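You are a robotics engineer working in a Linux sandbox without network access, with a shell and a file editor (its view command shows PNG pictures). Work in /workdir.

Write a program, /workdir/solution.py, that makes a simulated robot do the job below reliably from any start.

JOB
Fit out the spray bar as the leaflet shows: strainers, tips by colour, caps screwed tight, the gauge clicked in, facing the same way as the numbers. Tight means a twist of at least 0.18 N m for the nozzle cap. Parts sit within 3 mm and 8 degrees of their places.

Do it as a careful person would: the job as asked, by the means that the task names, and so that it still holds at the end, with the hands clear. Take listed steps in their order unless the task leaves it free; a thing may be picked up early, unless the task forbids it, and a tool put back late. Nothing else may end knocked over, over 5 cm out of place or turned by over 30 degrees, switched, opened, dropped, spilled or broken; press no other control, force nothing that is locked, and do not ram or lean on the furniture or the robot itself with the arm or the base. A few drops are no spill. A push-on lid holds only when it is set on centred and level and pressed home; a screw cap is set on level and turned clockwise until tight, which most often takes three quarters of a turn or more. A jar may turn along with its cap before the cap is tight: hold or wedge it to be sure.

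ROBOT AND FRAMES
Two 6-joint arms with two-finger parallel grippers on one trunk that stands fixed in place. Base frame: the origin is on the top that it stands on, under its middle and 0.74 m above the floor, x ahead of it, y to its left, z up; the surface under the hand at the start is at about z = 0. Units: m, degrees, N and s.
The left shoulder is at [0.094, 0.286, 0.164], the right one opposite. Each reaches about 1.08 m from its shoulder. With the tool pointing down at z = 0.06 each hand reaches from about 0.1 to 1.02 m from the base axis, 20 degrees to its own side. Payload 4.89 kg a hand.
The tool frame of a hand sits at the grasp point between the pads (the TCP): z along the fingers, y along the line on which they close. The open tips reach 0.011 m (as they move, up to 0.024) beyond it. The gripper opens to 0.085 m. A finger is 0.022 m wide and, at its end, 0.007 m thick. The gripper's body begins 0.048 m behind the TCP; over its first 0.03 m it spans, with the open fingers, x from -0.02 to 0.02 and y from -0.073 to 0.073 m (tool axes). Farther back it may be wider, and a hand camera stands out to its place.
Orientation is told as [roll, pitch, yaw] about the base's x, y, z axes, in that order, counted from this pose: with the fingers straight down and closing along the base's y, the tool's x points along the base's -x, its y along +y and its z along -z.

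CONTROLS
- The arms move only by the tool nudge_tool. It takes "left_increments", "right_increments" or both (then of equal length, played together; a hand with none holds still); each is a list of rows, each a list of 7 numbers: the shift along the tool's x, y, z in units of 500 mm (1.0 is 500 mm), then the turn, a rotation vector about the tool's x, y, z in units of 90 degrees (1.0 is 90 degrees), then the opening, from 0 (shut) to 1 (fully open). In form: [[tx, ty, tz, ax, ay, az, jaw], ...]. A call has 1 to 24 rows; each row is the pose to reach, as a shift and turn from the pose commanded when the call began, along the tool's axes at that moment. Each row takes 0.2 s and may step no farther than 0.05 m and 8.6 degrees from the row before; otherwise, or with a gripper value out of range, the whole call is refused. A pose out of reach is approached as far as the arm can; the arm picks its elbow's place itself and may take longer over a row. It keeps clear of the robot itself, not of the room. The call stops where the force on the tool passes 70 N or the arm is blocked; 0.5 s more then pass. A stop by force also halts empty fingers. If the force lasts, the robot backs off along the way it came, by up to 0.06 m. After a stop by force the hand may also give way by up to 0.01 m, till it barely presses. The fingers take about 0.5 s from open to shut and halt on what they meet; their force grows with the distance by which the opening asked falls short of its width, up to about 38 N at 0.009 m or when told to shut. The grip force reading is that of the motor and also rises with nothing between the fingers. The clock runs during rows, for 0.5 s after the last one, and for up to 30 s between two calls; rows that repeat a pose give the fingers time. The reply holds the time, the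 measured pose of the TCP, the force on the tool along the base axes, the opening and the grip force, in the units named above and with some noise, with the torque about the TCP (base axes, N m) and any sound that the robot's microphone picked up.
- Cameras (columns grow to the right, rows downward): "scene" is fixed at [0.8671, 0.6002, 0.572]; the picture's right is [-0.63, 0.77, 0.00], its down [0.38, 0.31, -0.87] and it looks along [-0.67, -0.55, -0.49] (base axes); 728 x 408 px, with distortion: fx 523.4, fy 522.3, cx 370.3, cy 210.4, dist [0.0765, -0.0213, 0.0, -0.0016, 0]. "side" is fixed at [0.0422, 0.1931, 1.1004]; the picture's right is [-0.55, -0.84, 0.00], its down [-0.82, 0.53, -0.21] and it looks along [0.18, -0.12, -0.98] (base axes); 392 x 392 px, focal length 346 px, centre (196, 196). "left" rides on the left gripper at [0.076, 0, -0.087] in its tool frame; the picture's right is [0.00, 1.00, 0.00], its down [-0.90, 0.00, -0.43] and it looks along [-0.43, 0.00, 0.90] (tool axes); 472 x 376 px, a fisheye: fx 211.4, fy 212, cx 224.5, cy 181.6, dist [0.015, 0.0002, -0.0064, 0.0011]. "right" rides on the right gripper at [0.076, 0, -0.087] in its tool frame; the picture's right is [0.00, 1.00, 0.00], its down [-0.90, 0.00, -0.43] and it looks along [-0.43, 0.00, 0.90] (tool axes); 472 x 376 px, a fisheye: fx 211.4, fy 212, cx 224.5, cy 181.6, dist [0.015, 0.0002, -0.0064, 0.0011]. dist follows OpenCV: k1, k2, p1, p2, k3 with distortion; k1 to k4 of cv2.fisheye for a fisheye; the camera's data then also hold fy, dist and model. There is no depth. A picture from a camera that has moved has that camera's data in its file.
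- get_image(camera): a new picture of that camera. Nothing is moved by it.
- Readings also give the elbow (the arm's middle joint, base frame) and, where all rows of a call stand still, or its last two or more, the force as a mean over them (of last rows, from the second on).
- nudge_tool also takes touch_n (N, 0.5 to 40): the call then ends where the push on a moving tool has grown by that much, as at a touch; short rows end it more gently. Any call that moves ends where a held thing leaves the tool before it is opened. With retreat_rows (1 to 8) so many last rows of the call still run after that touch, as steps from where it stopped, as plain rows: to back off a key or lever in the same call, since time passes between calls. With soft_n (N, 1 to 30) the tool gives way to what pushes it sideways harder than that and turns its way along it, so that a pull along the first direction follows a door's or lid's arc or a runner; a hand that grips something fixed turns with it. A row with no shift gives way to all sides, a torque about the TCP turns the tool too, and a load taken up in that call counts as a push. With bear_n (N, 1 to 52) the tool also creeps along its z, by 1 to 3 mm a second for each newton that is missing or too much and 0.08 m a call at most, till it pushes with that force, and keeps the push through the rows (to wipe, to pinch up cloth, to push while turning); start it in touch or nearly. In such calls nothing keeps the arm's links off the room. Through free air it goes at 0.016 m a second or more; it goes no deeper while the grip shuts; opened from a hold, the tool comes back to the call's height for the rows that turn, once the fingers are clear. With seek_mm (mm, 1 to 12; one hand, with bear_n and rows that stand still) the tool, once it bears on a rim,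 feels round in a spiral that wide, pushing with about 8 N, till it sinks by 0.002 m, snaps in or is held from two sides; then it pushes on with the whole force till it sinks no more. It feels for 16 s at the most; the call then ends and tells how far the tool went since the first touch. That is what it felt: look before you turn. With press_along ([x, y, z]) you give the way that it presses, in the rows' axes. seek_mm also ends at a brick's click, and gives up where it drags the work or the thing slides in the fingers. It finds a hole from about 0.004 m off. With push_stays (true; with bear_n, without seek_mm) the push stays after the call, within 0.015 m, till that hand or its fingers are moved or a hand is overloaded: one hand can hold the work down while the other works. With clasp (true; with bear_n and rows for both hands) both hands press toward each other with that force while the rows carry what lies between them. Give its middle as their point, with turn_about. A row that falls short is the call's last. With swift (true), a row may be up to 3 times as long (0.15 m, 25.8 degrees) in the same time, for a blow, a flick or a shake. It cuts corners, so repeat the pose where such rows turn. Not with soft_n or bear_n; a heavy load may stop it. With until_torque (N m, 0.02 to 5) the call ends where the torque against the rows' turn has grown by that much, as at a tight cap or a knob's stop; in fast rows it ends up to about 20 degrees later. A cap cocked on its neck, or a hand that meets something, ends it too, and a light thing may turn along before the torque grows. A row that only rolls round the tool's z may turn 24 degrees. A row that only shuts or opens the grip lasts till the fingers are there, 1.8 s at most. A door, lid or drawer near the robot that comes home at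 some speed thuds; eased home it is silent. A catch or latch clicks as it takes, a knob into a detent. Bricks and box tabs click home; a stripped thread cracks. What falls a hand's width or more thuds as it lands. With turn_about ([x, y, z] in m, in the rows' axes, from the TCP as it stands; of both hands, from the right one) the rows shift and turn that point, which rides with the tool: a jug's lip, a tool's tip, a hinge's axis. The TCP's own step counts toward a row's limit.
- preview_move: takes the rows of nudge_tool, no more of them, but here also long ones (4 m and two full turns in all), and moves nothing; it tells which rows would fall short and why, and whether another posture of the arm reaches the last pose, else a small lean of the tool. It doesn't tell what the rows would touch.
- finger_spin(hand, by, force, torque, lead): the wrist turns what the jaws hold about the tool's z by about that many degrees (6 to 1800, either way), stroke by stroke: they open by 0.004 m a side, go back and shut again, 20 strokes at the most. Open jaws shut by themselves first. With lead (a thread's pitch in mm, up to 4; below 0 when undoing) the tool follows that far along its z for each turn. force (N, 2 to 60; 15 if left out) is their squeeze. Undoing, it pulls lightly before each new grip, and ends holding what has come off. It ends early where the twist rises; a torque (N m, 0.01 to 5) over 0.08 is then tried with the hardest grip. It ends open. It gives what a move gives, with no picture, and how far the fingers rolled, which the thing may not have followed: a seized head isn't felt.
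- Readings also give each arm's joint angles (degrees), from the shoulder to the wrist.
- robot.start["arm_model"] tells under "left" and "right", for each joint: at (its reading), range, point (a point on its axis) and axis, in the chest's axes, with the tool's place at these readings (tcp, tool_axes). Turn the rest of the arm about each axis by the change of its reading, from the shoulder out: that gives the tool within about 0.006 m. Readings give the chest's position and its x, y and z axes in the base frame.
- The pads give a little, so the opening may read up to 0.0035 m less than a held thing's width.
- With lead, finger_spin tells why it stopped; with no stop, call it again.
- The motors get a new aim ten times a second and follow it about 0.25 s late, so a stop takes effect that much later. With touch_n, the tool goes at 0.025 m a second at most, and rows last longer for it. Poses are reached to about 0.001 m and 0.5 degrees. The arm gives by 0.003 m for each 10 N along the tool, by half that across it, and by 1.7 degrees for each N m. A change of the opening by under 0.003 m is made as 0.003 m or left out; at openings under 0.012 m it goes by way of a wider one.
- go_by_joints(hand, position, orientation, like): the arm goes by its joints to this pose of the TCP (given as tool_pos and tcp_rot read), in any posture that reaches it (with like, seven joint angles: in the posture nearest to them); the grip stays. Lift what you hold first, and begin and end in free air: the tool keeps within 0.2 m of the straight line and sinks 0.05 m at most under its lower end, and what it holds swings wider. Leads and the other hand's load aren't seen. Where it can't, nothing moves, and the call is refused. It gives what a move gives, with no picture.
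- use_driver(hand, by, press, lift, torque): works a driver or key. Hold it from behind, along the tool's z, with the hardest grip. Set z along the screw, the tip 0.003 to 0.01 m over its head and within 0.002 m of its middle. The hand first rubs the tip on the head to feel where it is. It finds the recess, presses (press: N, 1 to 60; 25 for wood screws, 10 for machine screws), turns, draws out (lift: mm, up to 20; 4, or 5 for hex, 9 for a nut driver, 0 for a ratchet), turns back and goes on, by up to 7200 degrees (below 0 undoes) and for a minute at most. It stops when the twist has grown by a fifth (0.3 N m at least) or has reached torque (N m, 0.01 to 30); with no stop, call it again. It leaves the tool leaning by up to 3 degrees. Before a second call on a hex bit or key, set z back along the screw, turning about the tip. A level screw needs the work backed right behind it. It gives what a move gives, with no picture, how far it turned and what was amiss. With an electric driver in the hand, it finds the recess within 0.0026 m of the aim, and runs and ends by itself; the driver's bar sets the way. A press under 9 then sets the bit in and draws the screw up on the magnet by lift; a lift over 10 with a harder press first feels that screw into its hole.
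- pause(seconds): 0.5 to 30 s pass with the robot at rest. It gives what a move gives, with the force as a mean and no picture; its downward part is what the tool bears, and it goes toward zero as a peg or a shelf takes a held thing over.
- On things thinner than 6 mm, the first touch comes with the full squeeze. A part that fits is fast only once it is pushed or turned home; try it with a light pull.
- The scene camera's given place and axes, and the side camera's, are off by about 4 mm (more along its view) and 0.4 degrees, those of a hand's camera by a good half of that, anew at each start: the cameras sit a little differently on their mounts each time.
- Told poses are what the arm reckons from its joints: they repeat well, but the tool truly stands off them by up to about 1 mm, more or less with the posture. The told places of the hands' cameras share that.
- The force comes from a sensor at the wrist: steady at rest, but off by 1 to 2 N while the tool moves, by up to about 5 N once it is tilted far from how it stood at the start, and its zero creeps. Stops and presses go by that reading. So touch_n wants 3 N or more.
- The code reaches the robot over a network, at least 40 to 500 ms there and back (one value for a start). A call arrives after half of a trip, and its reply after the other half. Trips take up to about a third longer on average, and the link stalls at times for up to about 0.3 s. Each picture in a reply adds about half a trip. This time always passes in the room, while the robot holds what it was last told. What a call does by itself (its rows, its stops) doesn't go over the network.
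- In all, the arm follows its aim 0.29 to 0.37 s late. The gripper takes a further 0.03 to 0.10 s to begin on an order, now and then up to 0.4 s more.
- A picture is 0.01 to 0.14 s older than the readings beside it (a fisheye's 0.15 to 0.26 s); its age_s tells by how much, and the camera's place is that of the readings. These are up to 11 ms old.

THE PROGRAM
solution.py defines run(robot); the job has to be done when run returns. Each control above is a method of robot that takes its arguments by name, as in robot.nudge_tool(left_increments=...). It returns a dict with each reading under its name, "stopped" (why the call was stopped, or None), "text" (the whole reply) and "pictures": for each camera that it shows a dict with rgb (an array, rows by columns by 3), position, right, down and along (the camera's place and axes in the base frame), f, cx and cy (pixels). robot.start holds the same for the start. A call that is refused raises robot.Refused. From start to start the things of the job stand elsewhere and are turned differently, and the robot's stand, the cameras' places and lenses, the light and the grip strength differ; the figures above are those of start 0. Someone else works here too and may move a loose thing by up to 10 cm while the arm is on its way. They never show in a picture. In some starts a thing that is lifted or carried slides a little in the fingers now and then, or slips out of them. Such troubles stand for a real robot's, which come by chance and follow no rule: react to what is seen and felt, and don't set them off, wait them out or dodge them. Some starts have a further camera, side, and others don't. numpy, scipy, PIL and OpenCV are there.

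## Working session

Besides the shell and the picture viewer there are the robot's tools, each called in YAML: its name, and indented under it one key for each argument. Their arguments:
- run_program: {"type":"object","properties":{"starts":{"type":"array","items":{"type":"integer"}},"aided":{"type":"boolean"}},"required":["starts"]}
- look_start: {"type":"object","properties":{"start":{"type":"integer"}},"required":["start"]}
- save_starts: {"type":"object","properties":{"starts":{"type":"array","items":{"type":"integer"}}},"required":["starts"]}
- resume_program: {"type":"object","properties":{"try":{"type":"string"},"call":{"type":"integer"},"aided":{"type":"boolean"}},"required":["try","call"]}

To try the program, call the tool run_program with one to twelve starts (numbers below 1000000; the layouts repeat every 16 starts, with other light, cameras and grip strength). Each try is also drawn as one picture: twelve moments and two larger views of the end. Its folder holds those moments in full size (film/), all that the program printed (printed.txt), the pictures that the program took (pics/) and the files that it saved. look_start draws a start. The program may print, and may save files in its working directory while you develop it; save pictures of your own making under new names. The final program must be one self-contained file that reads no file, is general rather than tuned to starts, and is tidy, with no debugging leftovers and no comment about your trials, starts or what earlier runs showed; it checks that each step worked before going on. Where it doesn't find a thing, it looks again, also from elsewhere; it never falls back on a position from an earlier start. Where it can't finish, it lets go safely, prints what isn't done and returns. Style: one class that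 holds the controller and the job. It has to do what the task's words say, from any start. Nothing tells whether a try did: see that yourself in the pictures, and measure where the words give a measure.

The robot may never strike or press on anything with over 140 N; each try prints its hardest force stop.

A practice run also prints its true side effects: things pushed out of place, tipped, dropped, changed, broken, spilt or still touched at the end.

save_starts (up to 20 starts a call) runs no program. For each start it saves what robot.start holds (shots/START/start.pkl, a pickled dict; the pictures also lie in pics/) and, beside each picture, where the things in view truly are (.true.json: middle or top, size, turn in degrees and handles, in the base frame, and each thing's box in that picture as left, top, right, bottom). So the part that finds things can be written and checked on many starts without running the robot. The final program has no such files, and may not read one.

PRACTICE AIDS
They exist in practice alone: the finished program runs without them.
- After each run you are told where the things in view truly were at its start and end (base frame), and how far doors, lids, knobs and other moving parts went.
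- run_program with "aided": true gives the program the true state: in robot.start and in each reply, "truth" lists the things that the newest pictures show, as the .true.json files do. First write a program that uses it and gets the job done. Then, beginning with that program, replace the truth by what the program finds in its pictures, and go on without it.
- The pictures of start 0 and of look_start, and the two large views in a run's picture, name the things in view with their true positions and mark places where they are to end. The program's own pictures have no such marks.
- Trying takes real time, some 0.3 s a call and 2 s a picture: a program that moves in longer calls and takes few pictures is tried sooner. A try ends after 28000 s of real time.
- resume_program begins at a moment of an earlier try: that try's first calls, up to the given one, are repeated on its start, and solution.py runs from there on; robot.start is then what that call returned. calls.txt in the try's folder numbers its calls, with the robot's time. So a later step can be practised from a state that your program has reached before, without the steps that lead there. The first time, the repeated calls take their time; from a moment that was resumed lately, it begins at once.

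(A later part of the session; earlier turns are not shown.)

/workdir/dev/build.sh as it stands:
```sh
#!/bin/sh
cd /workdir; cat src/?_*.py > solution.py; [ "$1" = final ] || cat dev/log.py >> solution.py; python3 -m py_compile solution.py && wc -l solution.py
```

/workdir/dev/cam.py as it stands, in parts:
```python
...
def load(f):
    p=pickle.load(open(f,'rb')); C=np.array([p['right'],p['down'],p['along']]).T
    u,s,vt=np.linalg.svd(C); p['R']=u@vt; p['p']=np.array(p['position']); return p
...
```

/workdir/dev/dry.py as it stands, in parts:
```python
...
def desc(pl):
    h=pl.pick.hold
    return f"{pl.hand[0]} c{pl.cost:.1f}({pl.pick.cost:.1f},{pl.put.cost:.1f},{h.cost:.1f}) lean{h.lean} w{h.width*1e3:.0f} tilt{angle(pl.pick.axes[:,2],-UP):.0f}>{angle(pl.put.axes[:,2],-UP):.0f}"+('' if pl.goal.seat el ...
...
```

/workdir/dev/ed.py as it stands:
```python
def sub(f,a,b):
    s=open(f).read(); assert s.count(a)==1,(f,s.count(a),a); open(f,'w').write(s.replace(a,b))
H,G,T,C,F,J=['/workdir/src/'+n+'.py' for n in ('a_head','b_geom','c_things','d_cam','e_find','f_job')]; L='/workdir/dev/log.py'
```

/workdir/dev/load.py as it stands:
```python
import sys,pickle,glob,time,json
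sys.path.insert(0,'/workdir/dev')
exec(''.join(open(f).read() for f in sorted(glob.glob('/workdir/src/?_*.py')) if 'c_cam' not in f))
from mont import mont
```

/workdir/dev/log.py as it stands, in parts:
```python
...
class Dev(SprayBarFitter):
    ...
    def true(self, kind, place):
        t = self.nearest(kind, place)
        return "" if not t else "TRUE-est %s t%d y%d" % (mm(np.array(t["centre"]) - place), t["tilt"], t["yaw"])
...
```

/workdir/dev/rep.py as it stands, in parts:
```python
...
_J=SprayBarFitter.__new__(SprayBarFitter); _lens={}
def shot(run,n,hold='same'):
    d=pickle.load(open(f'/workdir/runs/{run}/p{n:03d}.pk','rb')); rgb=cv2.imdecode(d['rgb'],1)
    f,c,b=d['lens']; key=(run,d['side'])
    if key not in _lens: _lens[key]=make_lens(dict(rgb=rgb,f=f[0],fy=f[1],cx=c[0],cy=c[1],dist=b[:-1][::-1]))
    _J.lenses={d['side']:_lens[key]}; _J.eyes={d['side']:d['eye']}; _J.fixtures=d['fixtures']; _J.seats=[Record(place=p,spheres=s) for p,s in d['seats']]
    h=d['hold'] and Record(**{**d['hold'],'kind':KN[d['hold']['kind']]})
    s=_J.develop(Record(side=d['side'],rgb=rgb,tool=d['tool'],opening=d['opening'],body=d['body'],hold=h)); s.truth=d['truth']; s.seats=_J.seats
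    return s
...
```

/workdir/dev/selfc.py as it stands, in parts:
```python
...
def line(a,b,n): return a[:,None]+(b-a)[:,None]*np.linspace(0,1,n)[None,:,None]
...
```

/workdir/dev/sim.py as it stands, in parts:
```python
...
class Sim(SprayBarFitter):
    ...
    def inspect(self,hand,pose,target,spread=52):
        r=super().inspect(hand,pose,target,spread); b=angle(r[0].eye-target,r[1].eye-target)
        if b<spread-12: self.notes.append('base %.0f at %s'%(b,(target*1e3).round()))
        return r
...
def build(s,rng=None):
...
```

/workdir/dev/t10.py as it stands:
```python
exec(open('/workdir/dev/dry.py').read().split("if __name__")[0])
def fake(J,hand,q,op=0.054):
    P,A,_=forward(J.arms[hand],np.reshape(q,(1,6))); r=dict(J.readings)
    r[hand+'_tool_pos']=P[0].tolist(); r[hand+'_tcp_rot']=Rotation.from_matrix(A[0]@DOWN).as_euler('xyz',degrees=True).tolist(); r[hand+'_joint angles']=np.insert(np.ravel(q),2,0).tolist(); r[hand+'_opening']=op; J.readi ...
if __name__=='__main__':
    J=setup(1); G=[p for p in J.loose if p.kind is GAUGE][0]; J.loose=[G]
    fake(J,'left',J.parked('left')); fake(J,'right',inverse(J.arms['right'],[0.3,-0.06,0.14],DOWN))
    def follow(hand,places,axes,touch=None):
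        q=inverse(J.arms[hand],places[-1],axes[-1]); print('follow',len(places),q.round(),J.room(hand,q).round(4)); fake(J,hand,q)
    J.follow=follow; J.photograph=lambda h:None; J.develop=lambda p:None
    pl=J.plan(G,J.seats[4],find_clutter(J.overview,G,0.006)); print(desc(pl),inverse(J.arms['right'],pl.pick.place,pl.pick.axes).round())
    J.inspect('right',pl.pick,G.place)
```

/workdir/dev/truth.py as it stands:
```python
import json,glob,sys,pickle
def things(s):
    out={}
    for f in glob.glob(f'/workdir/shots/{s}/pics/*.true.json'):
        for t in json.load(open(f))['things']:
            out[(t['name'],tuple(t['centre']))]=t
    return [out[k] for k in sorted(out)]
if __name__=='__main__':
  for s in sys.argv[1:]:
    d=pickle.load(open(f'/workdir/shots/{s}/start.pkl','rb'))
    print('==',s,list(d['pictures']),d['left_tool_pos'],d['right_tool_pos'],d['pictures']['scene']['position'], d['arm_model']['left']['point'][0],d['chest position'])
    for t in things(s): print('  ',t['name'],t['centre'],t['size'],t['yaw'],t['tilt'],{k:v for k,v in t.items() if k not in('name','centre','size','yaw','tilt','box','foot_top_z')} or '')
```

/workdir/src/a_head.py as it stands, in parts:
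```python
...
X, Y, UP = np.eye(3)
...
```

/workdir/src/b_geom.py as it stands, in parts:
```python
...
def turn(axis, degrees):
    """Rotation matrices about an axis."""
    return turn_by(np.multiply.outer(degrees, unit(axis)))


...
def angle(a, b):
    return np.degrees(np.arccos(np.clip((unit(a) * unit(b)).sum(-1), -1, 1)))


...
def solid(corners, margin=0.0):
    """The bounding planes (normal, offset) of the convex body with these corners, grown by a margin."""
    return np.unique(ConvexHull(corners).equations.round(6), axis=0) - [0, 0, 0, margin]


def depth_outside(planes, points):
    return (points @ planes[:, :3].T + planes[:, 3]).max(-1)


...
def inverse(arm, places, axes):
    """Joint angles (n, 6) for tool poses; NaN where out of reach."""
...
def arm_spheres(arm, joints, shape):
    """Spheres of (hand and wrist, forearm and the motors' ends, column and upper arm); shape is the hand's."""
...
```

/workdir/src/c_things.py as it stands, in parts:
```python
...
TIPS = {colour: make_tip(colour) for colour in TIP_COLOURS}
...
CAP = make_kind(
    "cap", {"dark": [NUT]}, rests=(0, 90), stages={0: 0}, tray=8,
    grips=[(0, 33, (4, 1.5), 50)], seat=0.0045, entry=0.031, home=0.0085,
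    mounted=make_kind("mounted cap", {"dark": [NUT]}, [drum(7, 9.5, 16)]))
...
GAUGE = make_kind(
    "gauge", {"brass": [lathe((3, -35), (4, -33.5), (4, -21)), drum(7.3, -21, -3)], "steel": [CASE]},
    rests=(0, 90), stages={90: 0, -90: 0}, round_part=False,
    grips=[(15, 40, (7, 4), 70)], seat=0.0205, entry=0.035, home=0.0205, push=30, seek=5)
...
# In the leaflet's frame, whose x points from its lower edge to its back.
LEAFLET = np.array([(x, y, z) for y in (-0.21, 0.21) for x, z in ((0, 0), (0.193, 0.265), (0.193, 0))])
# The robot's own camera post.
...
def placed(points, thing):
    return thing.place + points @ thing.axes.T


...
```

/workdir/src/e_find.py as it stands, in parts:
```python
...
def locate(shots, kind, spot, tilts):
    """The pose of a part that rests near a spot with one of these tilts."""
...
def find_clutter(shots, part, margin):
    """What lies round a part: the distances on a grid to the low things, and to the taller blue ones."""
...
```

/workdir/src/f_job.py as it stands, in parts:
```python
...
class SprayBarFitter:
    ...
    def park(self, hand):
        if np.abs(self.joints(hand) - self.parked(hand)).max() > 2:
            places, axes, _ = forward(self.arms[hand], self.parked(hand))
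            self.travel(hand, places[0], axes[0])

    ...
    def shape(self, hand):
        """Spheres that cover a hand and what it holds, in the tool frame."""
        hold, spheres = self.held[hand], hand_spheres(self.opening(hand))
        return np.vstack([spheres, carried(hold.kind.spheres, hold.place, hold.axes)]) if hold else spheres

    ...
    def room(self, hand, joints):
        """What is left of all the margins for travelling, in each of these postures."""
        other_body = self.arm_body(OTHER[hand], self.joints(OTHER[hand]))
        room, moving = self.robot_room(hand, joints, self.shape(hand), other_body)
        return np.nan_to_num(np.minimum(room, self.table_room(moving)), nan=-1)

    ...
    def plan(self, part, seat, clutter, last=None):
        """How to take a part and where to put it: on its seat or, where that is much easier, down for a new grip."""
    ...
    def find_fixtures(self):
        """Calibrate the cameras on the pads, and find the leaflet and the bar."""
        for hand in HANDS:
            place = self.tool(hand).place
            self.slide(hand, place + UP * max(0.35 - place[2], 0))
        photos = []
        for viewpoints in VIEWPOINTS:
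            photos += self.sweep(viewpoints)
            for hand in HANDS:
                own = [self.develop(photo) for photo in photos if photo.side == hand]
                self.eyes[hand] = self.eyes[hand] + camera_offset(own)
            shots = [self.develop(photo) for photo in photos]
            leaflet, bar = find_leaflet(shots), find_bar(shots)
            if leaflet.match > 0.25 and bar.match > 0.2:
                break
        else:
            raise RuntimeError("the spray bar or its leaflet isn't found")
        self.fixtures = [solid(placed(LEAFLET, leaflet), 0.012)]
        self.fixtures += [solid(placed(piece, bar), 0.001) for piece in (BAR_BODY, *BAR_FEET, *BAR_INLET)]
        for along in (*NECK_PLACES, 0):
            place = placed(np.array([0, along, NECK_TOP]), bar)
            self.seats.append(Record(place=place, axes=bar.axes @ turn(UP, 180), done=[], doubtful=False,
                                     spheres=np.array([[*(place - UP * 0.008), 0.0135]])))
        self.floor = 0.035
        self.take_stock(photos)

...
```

```bash
cd /workdir && cat dev/dry.py | cut -c1-200 | head -40; cat > dev/t38.py <<'E'
exec(open('/workdir/dev/sim.py').read().split("if __name__=='__main__':\n  for s")[0])
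exec(open('/workdir/dev/rep.py').read().split("\n",1)[1])
J=build(1); find_clutter=_clutter
S=[shot('015_start49',n) for n in (41,42)]
J.fixtures=_J.fixtures; 
for a,b in zip(J.seats,_J.seats): a.place=b.place; a.spheres=b.spheres
part=locate(S,TIPS['green'],np.array([0.344,0.273,0.018]),(41,)); print(part.place,part.match)
J.loose=[p for p in J.loose if p.kind in (CAP,GAUGE)]+[part]
fake(J,'left',inverse(J.arms['left'],S[1].tool.place,S[1].tool.axes),0.023)
pl=J.plan(part,J.seats[2],find_clutter(S,part,0.002)); print(desc(pl))
paths=[]
def follow(hand,places,axes,touch=None):
    q=inverse(J.arms[hand],places,axes); paths.append((hand,q,places,axes)); 
    print(hand,len(q)); 
    if hand=='right' and len(paths)<3:
        r=J.room(hand,q)
        tool,fore,col=arm_spheres(J.arms[hand],q,J.shape(hand))
        for k in range(len(q)):
            g=[(depth_outside(J.fixtures[0],s[k,:,:3])-s[k,:,3]).min() for s in (tool,fore,col)]
            print(k,places[k].round(3),q[k].round(),'tilt %.0f'%angle(axes[k,:,2],-UP),'room %.3f'%r[k],np.round(g,3))
    fake(J,hand,q[-1],J.jaws[hand])
J.follow=follow
J.park('left'); J.jaws['right']=0.023
J.inspect('right',pl.pick,part.place)
E
OMP_NUM_THREADS=1 python dev/t38.py
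```

```text
exec(open('/workdir/dev/offl.py').read())
from truth import things
def truth_part(t):
    n=t['name']; kind={'nozzle strainer':STRAINER,'spray tip':TIPS['red'],'nozzle cap':CAP,'pressure gauge':GAUGE}.get(n)
    if not kind: return None
    tl=t['tilt'] if t['tilt']>3 else 0
    ax=turn(UP,t['yaw']-90)@turn(Y,tl)
    if kind is GAUGE and tl==0: ax=turn(UP,t['yaw']-90)
    c=np.array(t['centre'],float); c[2]=max(c[2]-0.0005,stand_height(kind,ax))
    return Record(kind=kind,place=c,axes=ax,tilt=tl)
def setup(s):
    offs,lf,bar=pickle.load(open(f'data/s{s}/scene.pk','rb'))
    shots=[mk(ld(f'data/s{s}/{h}{k}.pkl'),h,offs[h]) for h in HANDS for k in (0,1)]
    bar=find_bar(shots)
    J=SprayBarFitter(Record(start=st)); J.floor=0.035
    J.overview=[mk(ld(f'data/s{s}/{h}{k}.pkl'),h,offs[h],scene_solids(lf,bar)) for h in HANDS for k in (0,1)]
    J.fixtures=[solid(placed(LEAFLET,lf),0.012)]+[solid(placed(b,bar),0.001) for b in (BAR_BODY,*BAR_FEET,*BAR_INLET)]
    for y in NECK_PLACES+(0,):
        p=placed(np.array([0,y,NECK_TOP]),bar); J.seats.append(Record(place=p,axes=bar.axes@turn(UP,180),spheres=np.array([[*(p-UP*0.008),0.0135]])))
    J.loose=[p for p in map(truth_part,things(s)) if p]
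    for i,p in enumerate(J.loose):
        if p.kind.round and p.tilt:
            q=max((locate(J.overview,k,placed(k.middle,p),[min(k.rests,key=lambda t:abs(t-p.tilt))]) for k in (TIPS.values() if 'tip' in p.kind.name else [p.kind])),key=lambda f:f.match)
            h=np.degrees(np.arctan2(q.axes[1,2],q.axes[0,2])); p.axes=rest_axes(p.kind,p.tilt,h)
    if s==6:
        for p in J.loose:
            if p.kind is GAUGE: p.axes=p.axes@turn(UP,180)
    return J
def desc(pl):
    h=pl.pick.hold
    return f"{pl.hand[0]} c{pl.cost:.1f}({pl.pick.cost:.1f},{pl.put.cost:.1f},{h.cost:.1f}) lean{h.lean} w{h.width*1e3:.0f} tilt{angle(pl.pick.axes[:,2],-UP):.0f}>{angle(pl.put.axes[:,2],-UP):.0f}"+('
if __name__=='__main__':
  for s in map(int,sys.argv[1:]):
    t0=time.time(); J=setup(s); print('==',s,'setup %.1f'%(time.time()-t0),J.seats[4].place.round(3),np.array(J.free_spots())[:,:2].round(2).tolist()); t0=time.time(); n={}
    for kind in (STRAINER,TIPS['red'],CAP,GAUGE):
        for i,p in enumerate([p for p in J.loose if p.kind is kind]):
            seat=J.seats[4 if kind is GAUGE else i]; t1=time.time()
            try:
                pl=J.plan(p,seat,find_clutter(J.overview,p,0.004)); d=desc(pl)
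                if pl.cost>4.5 or kind is GAUGE: print('  ',kind.name,(p.place*1e3).round().astype(int),p.tilt,d,'%.1fs'%(time.time()-t1))
[0.34623365 0.27213699 0.0115584 ] 0.8692091168249053
r c10.7(7.9,1.0,1.8) lean40 w13 tilt1>40
left 10
right 29
0 [ 0.449 -0.477  0.352] [-28. -17. 103.  87.  90. -32.] tilt 0 room 0.054 [0.231 0.309 0.24 ]
1 [ 0.476 -0.452  0.352] [-23. -13. 101.  88.  90. -31.] tilt 0 room 0.056 [0.206 0.287 0.24 ]
2 [ 0.5   -0.423  0.352] [-18. -10.  98.  89.  90. -30.] tilt 0 room 0.059 [0.184 0.267 0.24 ]
3 [ 0.521 -0.393  0.349] [-14.  -7.  96.  89.  90. -29.] tilt 0 room 0.061 [0.157 0.249 0.24 ]
4 [ 0.539 -0.36   0.346] [ -9.  -4.  94.  90.  90. -27.] tilt 0 room 0.063 [0.137 0.232 0.24 ]
5 [ 0.555 -0.327  0.342] [ -5.  -1.  92.  91.  90. -26.] tilt 0 room 0.065 [0.11  0.217 0.24 ]
6 [ 0.567 -0.292  0.337] [ -1.   2.  90.  92.  90. -25.] tilt 0 room 0.067 [0.094 0.204 0.24 ]
7 [ 0.576 -0.256  0.332] [  3.   4.  88.  93.  90. -24.] tilt 0 room 0.068 [0.084 0.193 0.24 ]
8 [ 0.582 -0.22   0.325] [  7.   7.  86.  93.  90. -23.] tilt 0 room 0.065 [0.077 0.184 0.24 ]
9 [ 0.586 -0.184  0.319] [ 11.   9.  84.  94.  90. -22.] tilt 1 room 0.038 [0.05  0.177 0.24 ]
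10 [ 0.587 -0.147  0.311] [ 14.  11.  83.  95.  90. -21.] tilt 1 room 0.013 [0.025 0.172 0.24 ]
11 [ 0.585 -0.111  0.304] [ 18.  14.  81.  95.  90. -20.] tilt 1 room 0.008 [0.02  0.168 0.24 ]
12 [ 0.581 -0.075  0.295] [ 21.  16.  79.  96.  90. -20.] tilt 1 room 0.006 [0.018 0.167 0.24 ]
13 [ 0.574 -0.04   0.287] [ 24.  18.  78.  97.  90. -19.] tilt 1 room 0.005 [0.017 0.167 0.24 ]
14 [ 0.565 -0.005  0.278] [ 28.  20.  76.  97.  90. -18.] tilt 1 room 0.006 [0.018 0.162 0.24 ]
15 [0.553 0.03  0.269] [ 31.  22.  75.  98.  90. -17.] tilt 1 room 0.008 [0.02  0.157 0.24 ]
16 [0.54  0.063 0.259] [ 34.  24.  73.  98.  90. -16.] tilt 1 room 0.013 [0.025 0.154 0.24 ]
17 [0.524 0.095 0.249] [ 37.  26.  72.  99.  90. -16.] tilt 1 room 0.018 [0.03  0.152 0.24 ]
18 [0.506 0.126 0.239] [ 40.  28.  70.  99.  90. -15.] tilt 1 room 0.026 [0.038 0.152 0.24 ]
19 [0.487 0.156 0.229] [ 43.  30.  69. 100.  90. -14.] tilt 1 room 0.034 [0.046 0.154 0.24 ]
20 [0.466 0.185 0.218] [ 45.  32.  68. 101.  90. -13.] tilt 1 room 0.044 [0.056 0.157 0.24 ]
21 [0.443 0.212 0.208] [ 48.  34.  66. 101.  90. -13.] tilt 1 room 0.046 [0.068 0.161 0.24 ]
22 [0.419 0.239 0.197] [ 51.  36.  65. 102.  90. -12.] tilt 1 room 0.045 [0.08  0.167 0.24 ]
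23 [0.419 0.239 0.197] [ 51.  36.  65. 102.  90. -12.] tilt 1 room 0.045 [0.08  0.167 0.24 ]
24 [0.42  0.24  0.163] [ 51.  37.  68. 106.  90. -12.] tilt 1 room 0.048 [0.06  0.146 0.24 ]
25 [0.42  0.241 0.13 ] [ 51.  39.  70. 110.  90. -12.] tilt 1 room 0.028 [0.04  0.126 0.24 ]
26 [0.419 0.239 0.097] [ 51.  40.  73. 114.  90. -12.] tilt 1 room 0.009 [0.021 0.108 0.24 ]
27 [0.419 0.239 0.097] [ 51.  40.  73. 114.  90. -12.] tilt 1 room 0.009 [0.021 0.108 0.24 ]
28 [0.419 0.239 0.097] [ 51.  40.  73. 114.  90. -12.] tilt 1 room 0.009 [0.021 0.108 0.24 ]
right 6
```

```bash
cd /workdir && cat dev/offl.py | cut -c1-240; cat src/d_cam.py | sed -n 1,75p; ls shots | head -30; ls shots/1 shots/1/pics 2>/dev/null
```

```text
exec(open('/workdir/dev/load.py').read())
st=pickle.load(open('/workdir/shots/0/start.pkl','rb'))
ARMS={h:read_arm(st['arm_model'][h],np.array(st['chest position'])) for h in HANDS}
LENS=make_lens(st['pictures']['left'])
def tool_of(last,h): return Record(place=np.array(last[h+'_tool_pos']),axes=Rotation.from_euler('xyz',last[h+'_tcp_rot'],degrees=True).as_matrix()@DOWN)
def mk(p,h,off=np.zeros(3),solids=()):
    last=p['last']; tool=tool_of(last,h); op=last[h+'_opening']
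    lens=make_lens(p)
    shot=Record(lens=lens,eye=placed(CAMERA_EYE+off,tool),axes=tool.axes@CAMERA_AXES,tool=tool,opening=op,rgb=p['rgb'])
    shot.sight=(lens.sight@shot.axes.T).astype(np.float32)
    hs=hand_spheres(op).copy(); hs[:,:3]=placed(hs[:,:3],tool)
    shot.hand=lens.outside|np.isfinite(np.min([solid_distance(shot,solid(placed(c,tool))) for c in gripper_pieces(op)],0))
    sp=[POST+[0,0,0,0.02]]
    for k in HANDS:
        t=tool_of(last,k); g=arm_spheres(ARMS[k],inverse(ARMS[k],t.place,t.axes),hand_spheres(last[k+'_opening']))
        sp+=[x[0] for x in (g[1:] if k==h else g)]
    shot.depth=np.min([sphere_distance(shot,np.vstack(sp))]+[solid_distance(shot,s) for s in solids],0)
    g=shot.eye[:2]-shot.sight[...,:2]*(shot.eye[2]/np.minimum(shot.sight[...,2:],-1e-3))
    table=((g>TABLE_LOW)&(g<TABLE_HIGH)).all(-1)&~shot.hand&np.isinf(shot.depth)
    shot.layers=split_layers(p['rgb'],np.median(p['rgb'][table],0).astype(np.float32))
    return shot
def ld(f): return pickle.load(open(f,'rb'))
def draw(shot,pts,im=None,col=(0,255,255),sc=1):
    if im is None: im=cv2.resize(shot.rgb[:,:,::-1],None,fx=sc,fy=sc,interpolation=cv2.INTER_CUBIC)
    for u,v in project(shot,np.reshape(pts,(-1,3))): cv2.circle(im,(int(((u+.5)*sc-.5)*16),int(((v+.5)*sc-.5)*16)),10,col,-1,cv2.LINE_AA,4)
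    return im

def scene_solids(lf,bar):
    return [solid(placed(LEAFLET,lf),0.012)]+[solid(placed(b,bar),0.001) for b in (BAR_BODY,*BAR_FEET,*BAR_INLET)]+[solid(placed(drum(12,50,76)+Y*y,bar)) for y in NECK_PLACES+(0,)]
def panel(shot,kind,part,half=None,n=200):
    c=project(shot,part.place); r=int((kind.reach+0.008)/norm(part.place-shot.eye)*212*1.15)+2
    x0,y0=int(c[0])-r,int(c[1])-r; sc=n/(2*r)
    M=np.array([[sc,0,-(x0-.5)*sc-.5],[0,sc,-(y0-.5)*sc-.5]])
    im=cv2.warpAffine(shot.rgb[:,:,::-1].copy(),M,(n,n),flags=cv2.INTER_CUBIC)
    al=np.zeros(shot.rgb.shape,np.uint8)
    for i,pn in enumerate(kind.paints): al[...,1+i]=shot.layers[pn]*255
    al[...,0]=shot.hand*160+np.isfinite(shot.depth)*90
    al=cv2.warpAffine(al,M,(n,n),flags=cv2.INTER_LINEAR)
    for pn,pc in kind.pieces:
        if pn:
            uv=project(shot,placed(pc,part))@M[:,:2].T+M[:,2]; h=cv2.convexHull((uv*16).astype(np.int32))
            cv2.polylines(al,[h],True,(255,255,255),1,cv2.LINE_AA,4)
    return np.hstack([im,al])
OFF0={'left':np.array([-2.1,2.5,3.0])*MM,'right':np.array([-0.9,-1.2,3.9])*MM}


# ---------------------------------------------------------------- pictures

def project(shot, points):
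    """Pixels (column, row) of points in a fisheye picture."""
    local = (points - shot.eye) @ shot.axes
    radius = norm(local[..., :2]) + 1e-12
    theta = np.arctan2(radius, local[..., 2])
    bent = theta * np.polyval(shot.lens.bend, np.minimum(theta, 1.3) ** 2)
    return local[..., :2] * (bent / radius)[..., None] * shot.lens.focal + shot.lens.centre


def make_lens(picture):
    """A fisheye's figures, with the line of sight of each pixel in the camera's axes."""
    rows, columns = picture["rgb"].shape[:2]
    lens = Record(focal=np.array([picture["f"], picture["fy"]]), centre=np.array([picture["cx"], picture["cy"]]),
                  bend=[*picture["dist"][::-1], 1.0])
    flat = (np.moveaxis(np.mgrid[:rows, :columns][::-1], 0, -1) - lens.centre) / lens.focal
    bent = theta = norm(flat) + 1e-12
    for _ in range(5):
        theta = bent / np.polyval(lens.bend, np.minimum(theta, 1.3) ** 2)
    lens.sight = np.dstack([flat * (np.sin(theta) / bent)[..., None], np.cos(theta)])
    lens.outside = bent > 1.09
    return lens


def solid_distance(shot, planes):
    """For each pixel, the distance to a convex body; infinite where its line of sight misses."""
    rate = shot.sight @ planes[:, :3].T.astype(np.float32)
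    cut = -(planes[:, :3] @ shot.eye + planes[:, 3]).astype(np.float32) / np.where(rate == 0, 1e-9, rate)
    enter, leave = np.where(rate < 0, cut, 0).max(-1), np.where(rate >= 0, cut, np.inf).min(-1)
    return np.where(enter < leave, enter, np.inf)


def sphere_distance(shot, spheres):
    """For each pixel, about the distance to the nearest of these spheres; infinite where it sees none."""
    canvas = np.full(shot.sight.shape[:2], np.inf, np.float32)
    offsets = spheres[:, :3] - shot.eye
    for k in np.argsort(-norm(offsets)):
        far, radius = norm(offsets[k]), spheres[k, 3]
        if radius < 0.95 * far and angle(offsets[k], shot.axes[:, 2]) < 65 + np.degrees(np.arcsin(radius / far)):
            rim = CIRCLE * np.tan(np.arcsin(radius / far)) + UP
            corners = project(shot, shot.eye + rim @ frame(offsets[k]).T)
            cv2.fillPoly(canvas, [corners.round().astype(np.int32)], float(far))
    return canvas


def silhouette(shot, part, margin):
    """The pixels that a part covers, with a margin round it."""
    canvas = np.zeros(shot.sight.shape[:2], np.uint8)
    for _, piece in part.kind.pieces:
        cv2.fillConvexPoly(canvas, cv2.convexHull(project(shot, placed(piece, part)).round().astype(np.int32)), 1)
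    return distance_transform_edt(canvas == 0) <= margin / norm(part.place - shot.eye) * shot.lens.focal[0]


def ramp(value, none, full):
    return np.clip((value - none) / (full - none), 0, 1)


def sharpen(value, none, full):
    """0 where the value is under none and 1 where it is over full, with each edge half way up its step."""
    disc = cv2.getStructuringElement(cv2.MORPH_ELLIPSE, (5, 5))
    high, low = cv2.dilate(value, disc), np.minimum(cv2.erode(value, disc), none)
    return ramp(high, none, full) * ramp((value - low) / (np.maximum(high, full) - low), 0.15, 0.85)


def split_layers(rgb, table_colour):
    """How surely (0 to 1) each pixel shows each paint or the bare table, and the log of its brightness."""
    r, g, b = np.moveaxis(cv2.GaussianBlur(rgb.astype(np.float32), (0, 0), 0.5) / table_colour, 2, 0)

    def lead(strong, weak):
        return (strong - weak) / (strong + weak + 0.08)

    light, cool = (r + g + b) / 3, lead(b, r)
0
1
10
11
12
13
14
15
2
3
4
5
6
7
8
9
shots/1:
pics
start.pkl

shots/1/pics:
000_left.json
000_left.png
000_left.true.json
000_right.json
000_right.png
000_right.true.json
000_scene.json
000_scene.png
000_scene.true.json
000_side.json
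000_side.png
000_side.true.json
```

```bash
cd /workdir && cat > dev/t39.py <<'E'
exec(open('/workdir/dev/rep.py').read())
import json
ims=[]
for s in (0,1,4,6,9,14):
    d=pickle.load(open(f'/workdir/shots/{s}/start.pkl','rb')); p=d['pictures']['scene']
    T=json.load(open(f'/workdir/shots/{s}/pics/000_scene.true.json')); T=T if isinstance(T,list) else T['things']
    L=[t for t in T if t['name']=='leaflet']
    if not L: continue
    t=L[0]; c=np.array(t['centre'])*[1,1,0]; A=turn(UP,t['yaw']+90); lf=Record(place=c-A[:,0]*0.0965,axes=A)
    R=np.array([p['right'],p['down'],p['along']]); K=np.array([[p['f'],0,p['cx']],[0,p.get('fy',p['f']),p['cy']],[0,0,1]])
    def pr(P): return cv2.projectPoints((np.asarray(P,float)-p['position'])@R.T,np.zeros(3),np.zeros(3),K,np.array(p.get('dist',[0]*5),float))[0][:,0]
    im=p['rgb'][:,:,::-1].copy()
    for top,col in ((0.193,(0,0,255)),(0.134,(0,255,0))):
        V=placed(np.array([(x,y,z) for y in (-0.21,0.21) for x,z in ((0,0),(top,0.265),(0.193,0))]),lf); u=pr(V)
        for a,b in ((0,1),(1,2),(2,0),(3,4),(4,5),(5,3),(0,3),(1,4),(2,5)): cv2.line(im,tuple(u[a].astype(int)),tuple(u[b].astype(int)),col,1,cv2.LINE_AA)
    ims.append(cv2.resize(im,(728,408)))
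cv2.imwrite('v/a.png',np.vstack([np.hstack(ims[i:i+2]) for i in range(0,len(ims)-1,2)]))
E
OMP_NUM_THREADS=1 python dev/t39.py
```

```text
(no output)
```

View /workdir/v/a.png

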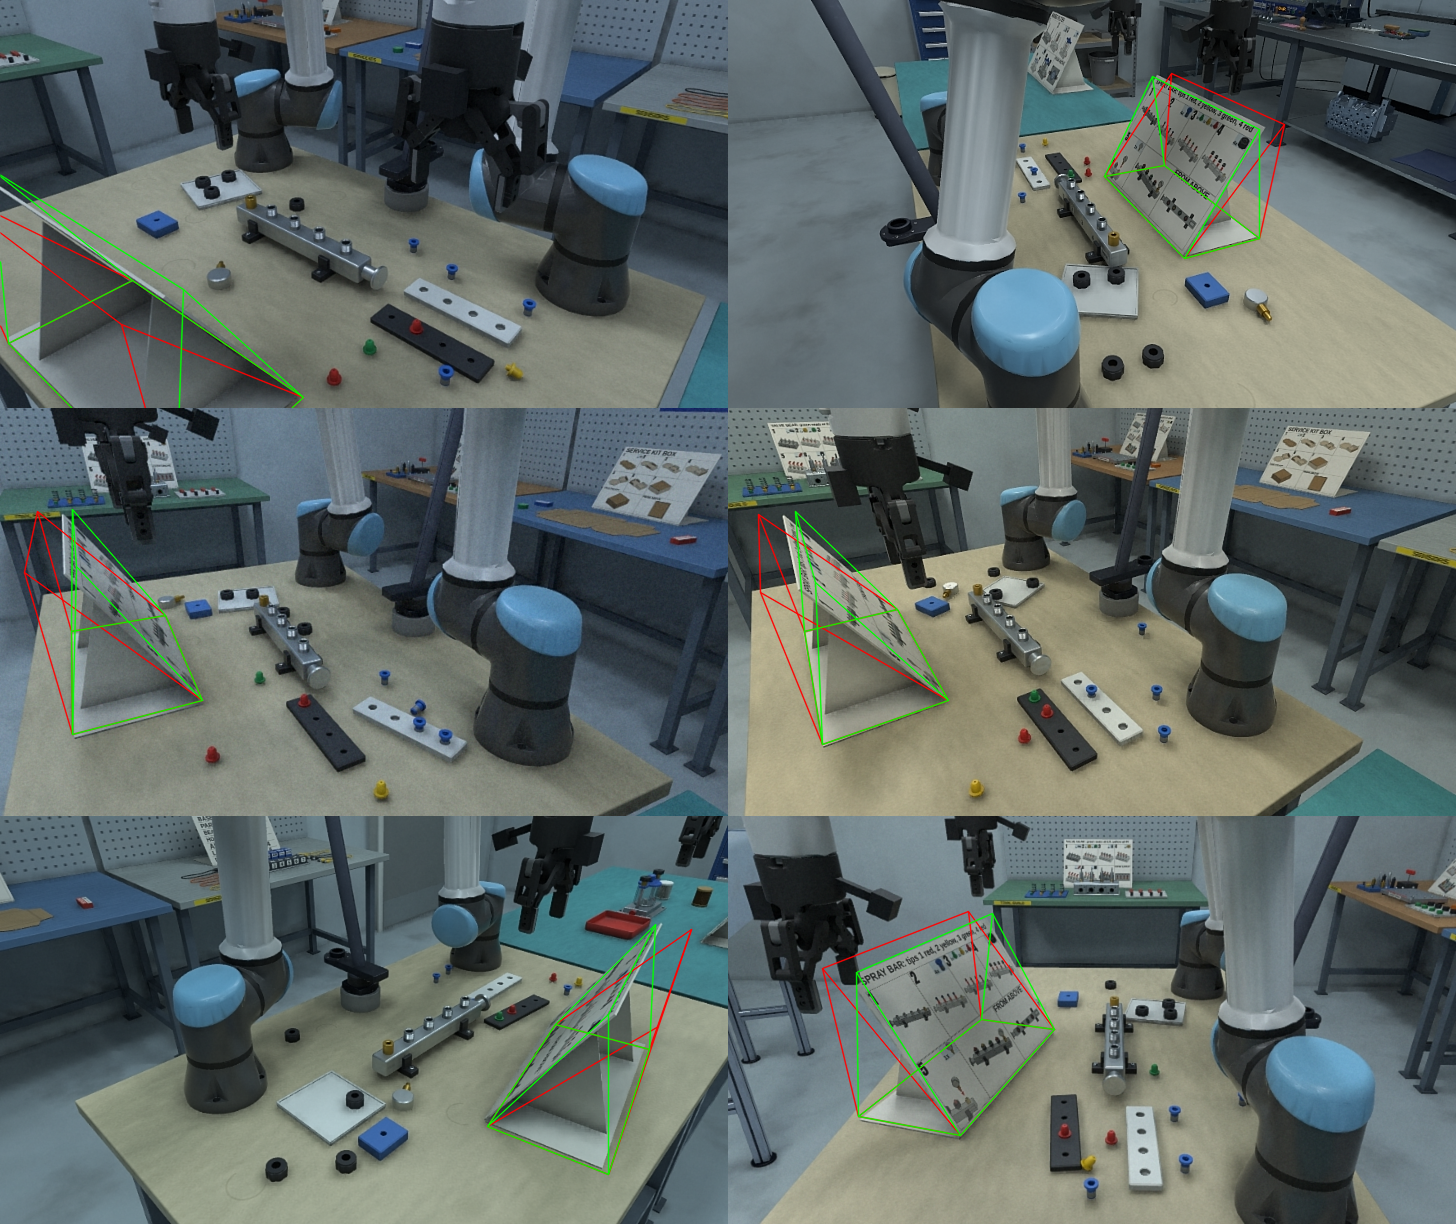

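```bash
cd /workdir && cp -r src src_015 && python - <<'E'
exec(open('dev/ed.py').read())
sub(T,"((0, 0), (0.193, 0.265), (0.193, 0))","((0, 0), (0.145, 0.265), (0.155, 0.265), (0.193, 0))")
sub(J,"solid(placed(LEAFLET, leaflet), 0.012)","solid(placed(LEAFLET, leaflet), 0.008)")
E
sed -i 's/solid(placed(LEAFLET,lf),0.012)/solid(placed(LEAFLET,lf),0.008)/' dev/offl.py dev/dry.py; dev/build.sh
awk '/== strainer 3/{f=1} f' runs/015_start48/log.txt | cut -c1-250 | head -90
```

```text
1488 solution.py
  153 c55 == strainer 3 try 0 real 310
  153 c55   plan left c0.7(0.4 0.3 0.0) lean20 w21 tilt 20>20 
  161 c59   inspect p17-18 [[-11, -101, -60], [-12, 81, -58]] base 52
  161 c59   locate strainer (103.0 58.0 12.0) t0 h0 m0.95 TRUE-est (0.0 1.0 0.0) t0 y177
  161 c59   plan left c0.3(0.3 0.1 0.0) lean10 w21 tilt 10>10 
  170 c63   inspect p19-20 [[-13, 119, -60], [-9, -60, -84]] base 49
  170 c63   locate strainer (102.8 58.3 12.0) t0 h0 m0.95 TRUE-est (0.2 0.7 -0.0) t0 y177
  170 c63   plan left c0.2(0.2 0.1 0.0) lean10 w21 tilt 10>10 
  181 c66   closed op 20.5 off (-0.3 -0.2 0.5)
  193 c72   inspect p21-22 [[-13, -60, -59], [-14, 40, -61]] base 27
  193 c72   held d (-0.0 -0.0 -0.3) turn [ 0. -0.  0.] m0.38 tilt 0.5 TRUE-old(tool) (0.4 0.4 -35.2) t9 y29
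  193 c72   rim (299.8 -45.1 74.6) m0.49 d (-0.5 1.9 0.1)
  198 c75     > stopped in row 24 (left hand): TOUCH on   F [0.2, -0.2, 1.0] op 0.0186
  204 c75   lowered short 5.4 F [0.2, -0.2, 1.0]
  214 c81   inspect p23-24 [[-14, 80, -59], [-13, -100, -60]] base 52
  214 c81   upright mounted strainer (296.4 -44.2 53.9) m0.00 d (-3.5 1.0 -11.9) TRUE-est (3.6 64.2 12.1) t0 y-1
  214 c81 !! SETBACK the strainer isn't seated.
  214 c81 == strainer 3 try 1 real 395
  223 c85   inspect p25-26 [[-15, -100, -60], [-15, 80, -60]] base 52
  223 c85   upright mounted strainer (297.5 -53.2 53.9) m0.00 d (-2.3 -8.1 -11.9) TRUE-est (2.5 73.2 12.1) t0 y-1
  246 c95 stock p30 eyes ['(0.9 1.0 2.7)', '(-2.7 -0.3 -1.3)'] socket (299.3 -174.0 74.5) gau[448, -83]0.96 cap[181, -169]0.96 cap[198, -387]0.96 cap[258, -405]0.94 cap[276, -345]0.94 gre[419, 238]0.83 yel[321, 420]0.85 red[344, 270]0.94 red[495, 236
  246 c95   plan left c3.7(2.7 1.0 0.0) lean40 w21 tilt 40>40 
  272 c99   inspect p31-32 [[-8, -99, -58], [-8, 79, -58]] base 51
  272 c99   locate strainer (185.3 380.8 12.0) t0 h0 m0.96 TRUE-est (-0.3 0.2 -0.0) t0 y-31
  272 c99   plan left c3.7(2.7 1.0 0.0) lean40 w21 tilt 40>40 
  282 c102   closed op 20.1 off (0.4 -0.4 0.0)
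  292 c107   inspect p33-34 [[-7, 41, -57], [-9, -60, -57]] base 28
  292 c107   held d (0.0 0.0 -0.0) turn [ 0. -0.  0.] m0.98 tilt 0.3 TRUE-old(tool) (-0.5 0.4 1.2) t1 y43
  292 c107   rim (300.4 -45.4 74.6) m0.45 d (0.6 -0.3 0.1)
  297 c110     > stopped in row 23 (left hand): TOUCH on   F [0.4, -0.5, 1.0] op 0.0201
  303 c110   lowered short 6.8 F [0.4, -0.5, 1.0]
  313 c116   inspect p35-36 [[-12, 80, -59], [-12, -100, -59]] base 51
  313 c116   upright mounted strainer (300.2 -44.8 66.5) m0.97 d (-0.2 0.6 0.7) TRUE-est (-0.2 -0.2 -0.5) t0 y42
  313 c116 == strainer 4 try 0 real 535
  313 c116   plan left c9.1(7.0 0.3 1.8) lean-20 w21 tilt 20>20 
  324 c120   inspect p37-38 [[-18, 99, -59], [-18, -80, -59]] base 52
  324 c120   locate strainer (412.4 -298.6 28.0) t180 h-136 m0.42 TRUE-est (-112.4 253.6 38.0) t0 y42
  324 c120   locate strainer (429.8 -299.6 14.4) t84 h-36 m0.41 TRUE-est (-129.8 254.6 51.6) t0 y42
  324 c120   locate strainer (418.2 -339.7 18.0) t83 h146 m0.43 TRUE-est (-118.2 294.7 48.0) t0 y42
  324 c120   locate strainer (430.0 -343.0 14.2) t81 h26 m0.41 TRUE-est (-130.0 298.0 51.8) t0 y42
  324 c120   locate strainer (412.2 -298.9 33.1) t178 h49 m0.44 TRUE-est (-112.2 253.9 32.9) t0 y42
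  324 c120 !! SETBACK the strainer isn't where it was seen.
  337 c121 == strainer 4 try 1 real 572
  362 c132 stock p42 eyes ['(0.9 1.0 2.7)', '(-2.7 -0.3 -1.3)'] socket (299.3 -174.0 74.5) gau[448, -83]0.96 cap[181, -169]0.96 cap[198, -386]0.96 cap[257, -405]0.95 cap[276, -345]0.93 gre[419, 238]0.85 yel[321, 420]0.85 red[344, 270]0.94 red[495, 23
  362 c132   plan right c8.8(6.6 1.1 1.1) lean40 w21 tilt 40>40 
  394 c137   inspect p43-44 [[8, -122, -78], [-8, 81, -57]] base 53
  394 c137   locate strainer (437.7 -302.0 29.9) t173 h76 m0.41 TRUE-est (-137.7 257.0 36.1) t0 y42
  394 c137   locate strainer (415.4 -305.3 18.5) t78 h60 m0.40 TRUE-est (-115.4 260.3 47.5) t0 y42
  394 c137   locate strainer (432.9 -340.0 18.5) t78 h28 m0.42 TRUE-est (-132.9 295.0 47.5) t0 y42
  394 c137   locate strainer (420.8 -340.8 16.5) t79 h152 m0.42 TRUE-est (-120.8 295.8 49.5) t0 y42
  394 c137   locate strainer (437.5 -306.9 23.9) t83 h118 m0.38 TRUE-est (-137.5 261.9 42.1) t0 y42
  394 c137 !! SETBACK the strainer isn't where it was seen.
  407 c138 == strainer 4 try 2 real 674
  425 c147 stock p48 eyes ['(0.9 1.0 2.7)', '(-2.7 -0.3 -1.3)'] socket (299.3 -174.0 74.5) gau[448, -83]0.96 cap[198, -387]0.96 cap[181, -169]0.96 cap[258, -405]0.94 cap[276, -345]0.93 gre[419, 238]0.84 yel[321, 420]0.86 red[344, 270]0.94 red[495, 23
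  425 c147   plan right c9.6(8.0 0.6 1.0) lean-30 w21 tilt 30>30 
  460 c153   inspect p49-50 [[-20, 100, -59], [-20, -80, -58]] base 53
  460 c153   locate strainer (414.7 -331.7 15.1) t80 h-45 m0.40 TRUE-est (-114.7 286.7 50.9) t0 y42
  460 c153   locate strainer (439.8 -336.3 9.1) t80 h-110 m0.42 TRUE-est (-139.8 291.3 56.9) t0 y42
  460 c153   locate strainer (415.1 -302.8 17.1) t81 h59 m0.42 TRUE-est (-115.1 257.8 48.9) t0 y42
  460 c153   locate strainer (439.4 -297.8 20.5) t175 h15 m0.44 TRUE-est (-139.4 252.8 45.5) t0 y42
  460 c153   locate strainer (415.3 -327.0 16.9) t79 h-50 m0.39 TRUE-est (-115.3 282.0 49.1) t0 y42
  460 c153 !! SETBACK the strainer isn't where it was seen.
  472 c154 == strainer 4 try 3 real 766
  517 c176 stock p60 eyes ['(0.9 1.0 2.7)', '(-2.7 -0.3 -1.3)'] socket (299.3 -174.0 74.5) gau[448, -83]0.96 cap[181, -169]0.96 cap[198, -387]0.96 cap[258, -405]0.94 cap[276, -345]0.94 gre[419, 238]0.86 yel[321, 420]0.87 red[345, 270]0.95 red[495, 23
  517 c176   plan right c7.8(5.4 0.6 1.8) lean-30 w21 tilt 30>30 
  561 c182   inspect p61-62 [[-20, 100, -59], [-20, -80, -58]] base 53
  561 c182   locate strainer (438.3 -344.2 22.1) t176 h11 m0.43 TRUE-est (-138.3 299.2 43.9) t0 y42
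  561 c182   locate strainer (420.8 -343.1 13.7) t83 h129 m0.42 TRUE-est (-120.8 298.1 52.3) t0 y42
  561 c182   locate strainer (440.9 -304.0 8.9) t80 h104 m0.43 TRUE-est (-140.9 259.0 57.1) t0 y42
  561 c182   locate strainer (416.2 -309.7 14.8) t79 h34 m0.39 TRUE-est (-116.2 264.7 51.2) t0 y42
  561 c182   locate strainer (437.3 -342.3 28.6) t176 h-25 m0.43 TRUE-est (-137.3 297.3 37.4) t0 y42
  561 c182 !! SETBACK the strainer isn't where it was seen.
  573 c183 == strainer 4 try 4 real 928
  617 c205 stock p72 eyes ['(0.9 1.0 2.7)', '(-2.7 -0.3 -1.3)'] socket (299.3 -174.0 74.5) gau[448, -83]0.96 cap[181, -169]0.97 cap[198, -387]0.96 cap[258, -405]0.94 cap[276, -345]0.93 gre[419, 238]0.86 yel[321, 420]0.87 red[345, 270]0.95 red[495, 23
  617 c205   plan left c11.7(10.0 0.6 1.1) lean-30 w21 tilt 30>30 
  659 c210   inspect p73-74 [[-20, -100, -59], [-20, 81, -58]] base 54
  659 c210   locate strainer (439.2 -296.7 16.8) t0 h0 m0.47 TRUE-est (-139.2 251.7 49.2) t0 y42
  659 c210   locate strainer (418.8 -298.9 12.1) t0 h0 m0.43 TRUE-est (-118.8 253.9 53.9) t0 y42
  659 c210   locate strainer (437.8 -334.7 12.0) t0 h0 m0.43 TRUE-est (-137.8 289.7 54.0) t0 y42
  659 c210   locate strainer (412.7 -334.5 13.5) t80 h-44 m0.38 TRUE-est (-112.7 289.5 52.5) t0 y42
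  659 c210   locate strainer (439.4 -299.1 29.0) t175 h175 m0.44 TRUE-est (-139.4 254.1 37.0) t0 y42
  659 c210 !! SETBACK the strainer isn't where it was seen.
  671 c211 == strainer 4 try 5 real 1074
  720 c234 stock p84 eyes ['(0.9 1.0 2.7)', '(-2.7 -0.3 -1.3)'] socket (299.3 -174.0 74.5) gau[448, -83]0.96 cap[181, -169]0.97 cap[198, -387]0.96 cap[258, -405]0.94 cap[276, -345]0.93 gre[419, 238]0.86 yel[321, 419]0.87 red[345, 270]0.95 red[495, 23
  720 c234   plan right c11.1(8.8 0.6 1.8) lean20 w21 tilt 20>20 
  764 c240   inspect p85-86 [[-12, 100, -59], [-12, -81, -60]] base 50
  764 c240   locate strainer (420.8 -298.3 20.1) t84 h-165 m0.42 TRUE-est (-120.8 253.3 45.9) t0 y42
  764 c240   locate strainer (431.6 -298.7 18.3) t81 h-7 m0.39 TRUE-est (-131.6 253.7 47.7) t0 y42
  764 c240   locate strainer (413.2 -334.0 18.4) t81 h-79 m0.39 TRUE-est (-113.2 289.0 47.6) t0 y42
  764 c240   locate strainer (430.5 -339.4 20.5) t81 h21 m0.41 TRUE-est (-130.5 294.4 45.5) t0 y42
```

```bash
cd /workdir && cat > dev/t40.py <<'E'
# raw pictures: t40 RUN n n n ...
exec(open('/workdir/dev/rep.py').read())
run=sys.argv[1]; ims=[]
for n in map(int,sys.argv[2:]):
    d=pickle.load(open(f'/workdir/runs/{run}/p{n:03d}.pk','rb')); im=cv2.imdecode(d['rgb'],1)[:,:,::-1].copy()
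    im=cv2.resize(im,None,fx=1.4,fy=1.4,interpolation=cv2.INTER_CUBIC); cv2.putText(im,str(n),(5,20),0,0.7,(0,255,255),2); ims.append(im)
if len(ims)%2: ims.append(0*ims[0])
cv2.imwrite('v/a.png',np.vstack([np.hstack(ims[i:i+2]) for i in range(0,len(ims),2)]))
E
OMP_NUM_THREADS=1 python dev/t40.py 015_start48 21 22 27 30; sed -n 63,76p runs/015_start48/calls.txt
```

```text
63 170.2 s get_image
64 174.5 s nudge_tool
65 178.8 s nudge_tool
66 180.6 s nudge_tool
67 182.9 s nudge_tool
68 187.4 s nudge_tool
69 189.7 s nudge_tool
70 190.3 s get_image
71 193.2 s nudge_tool
72 193.8 s get_image
73 196.4 s nudge_tool
74 198.3 s nudge_tool
75 204.2 s nudge_tool
76 205.9 s nudge_tool
```

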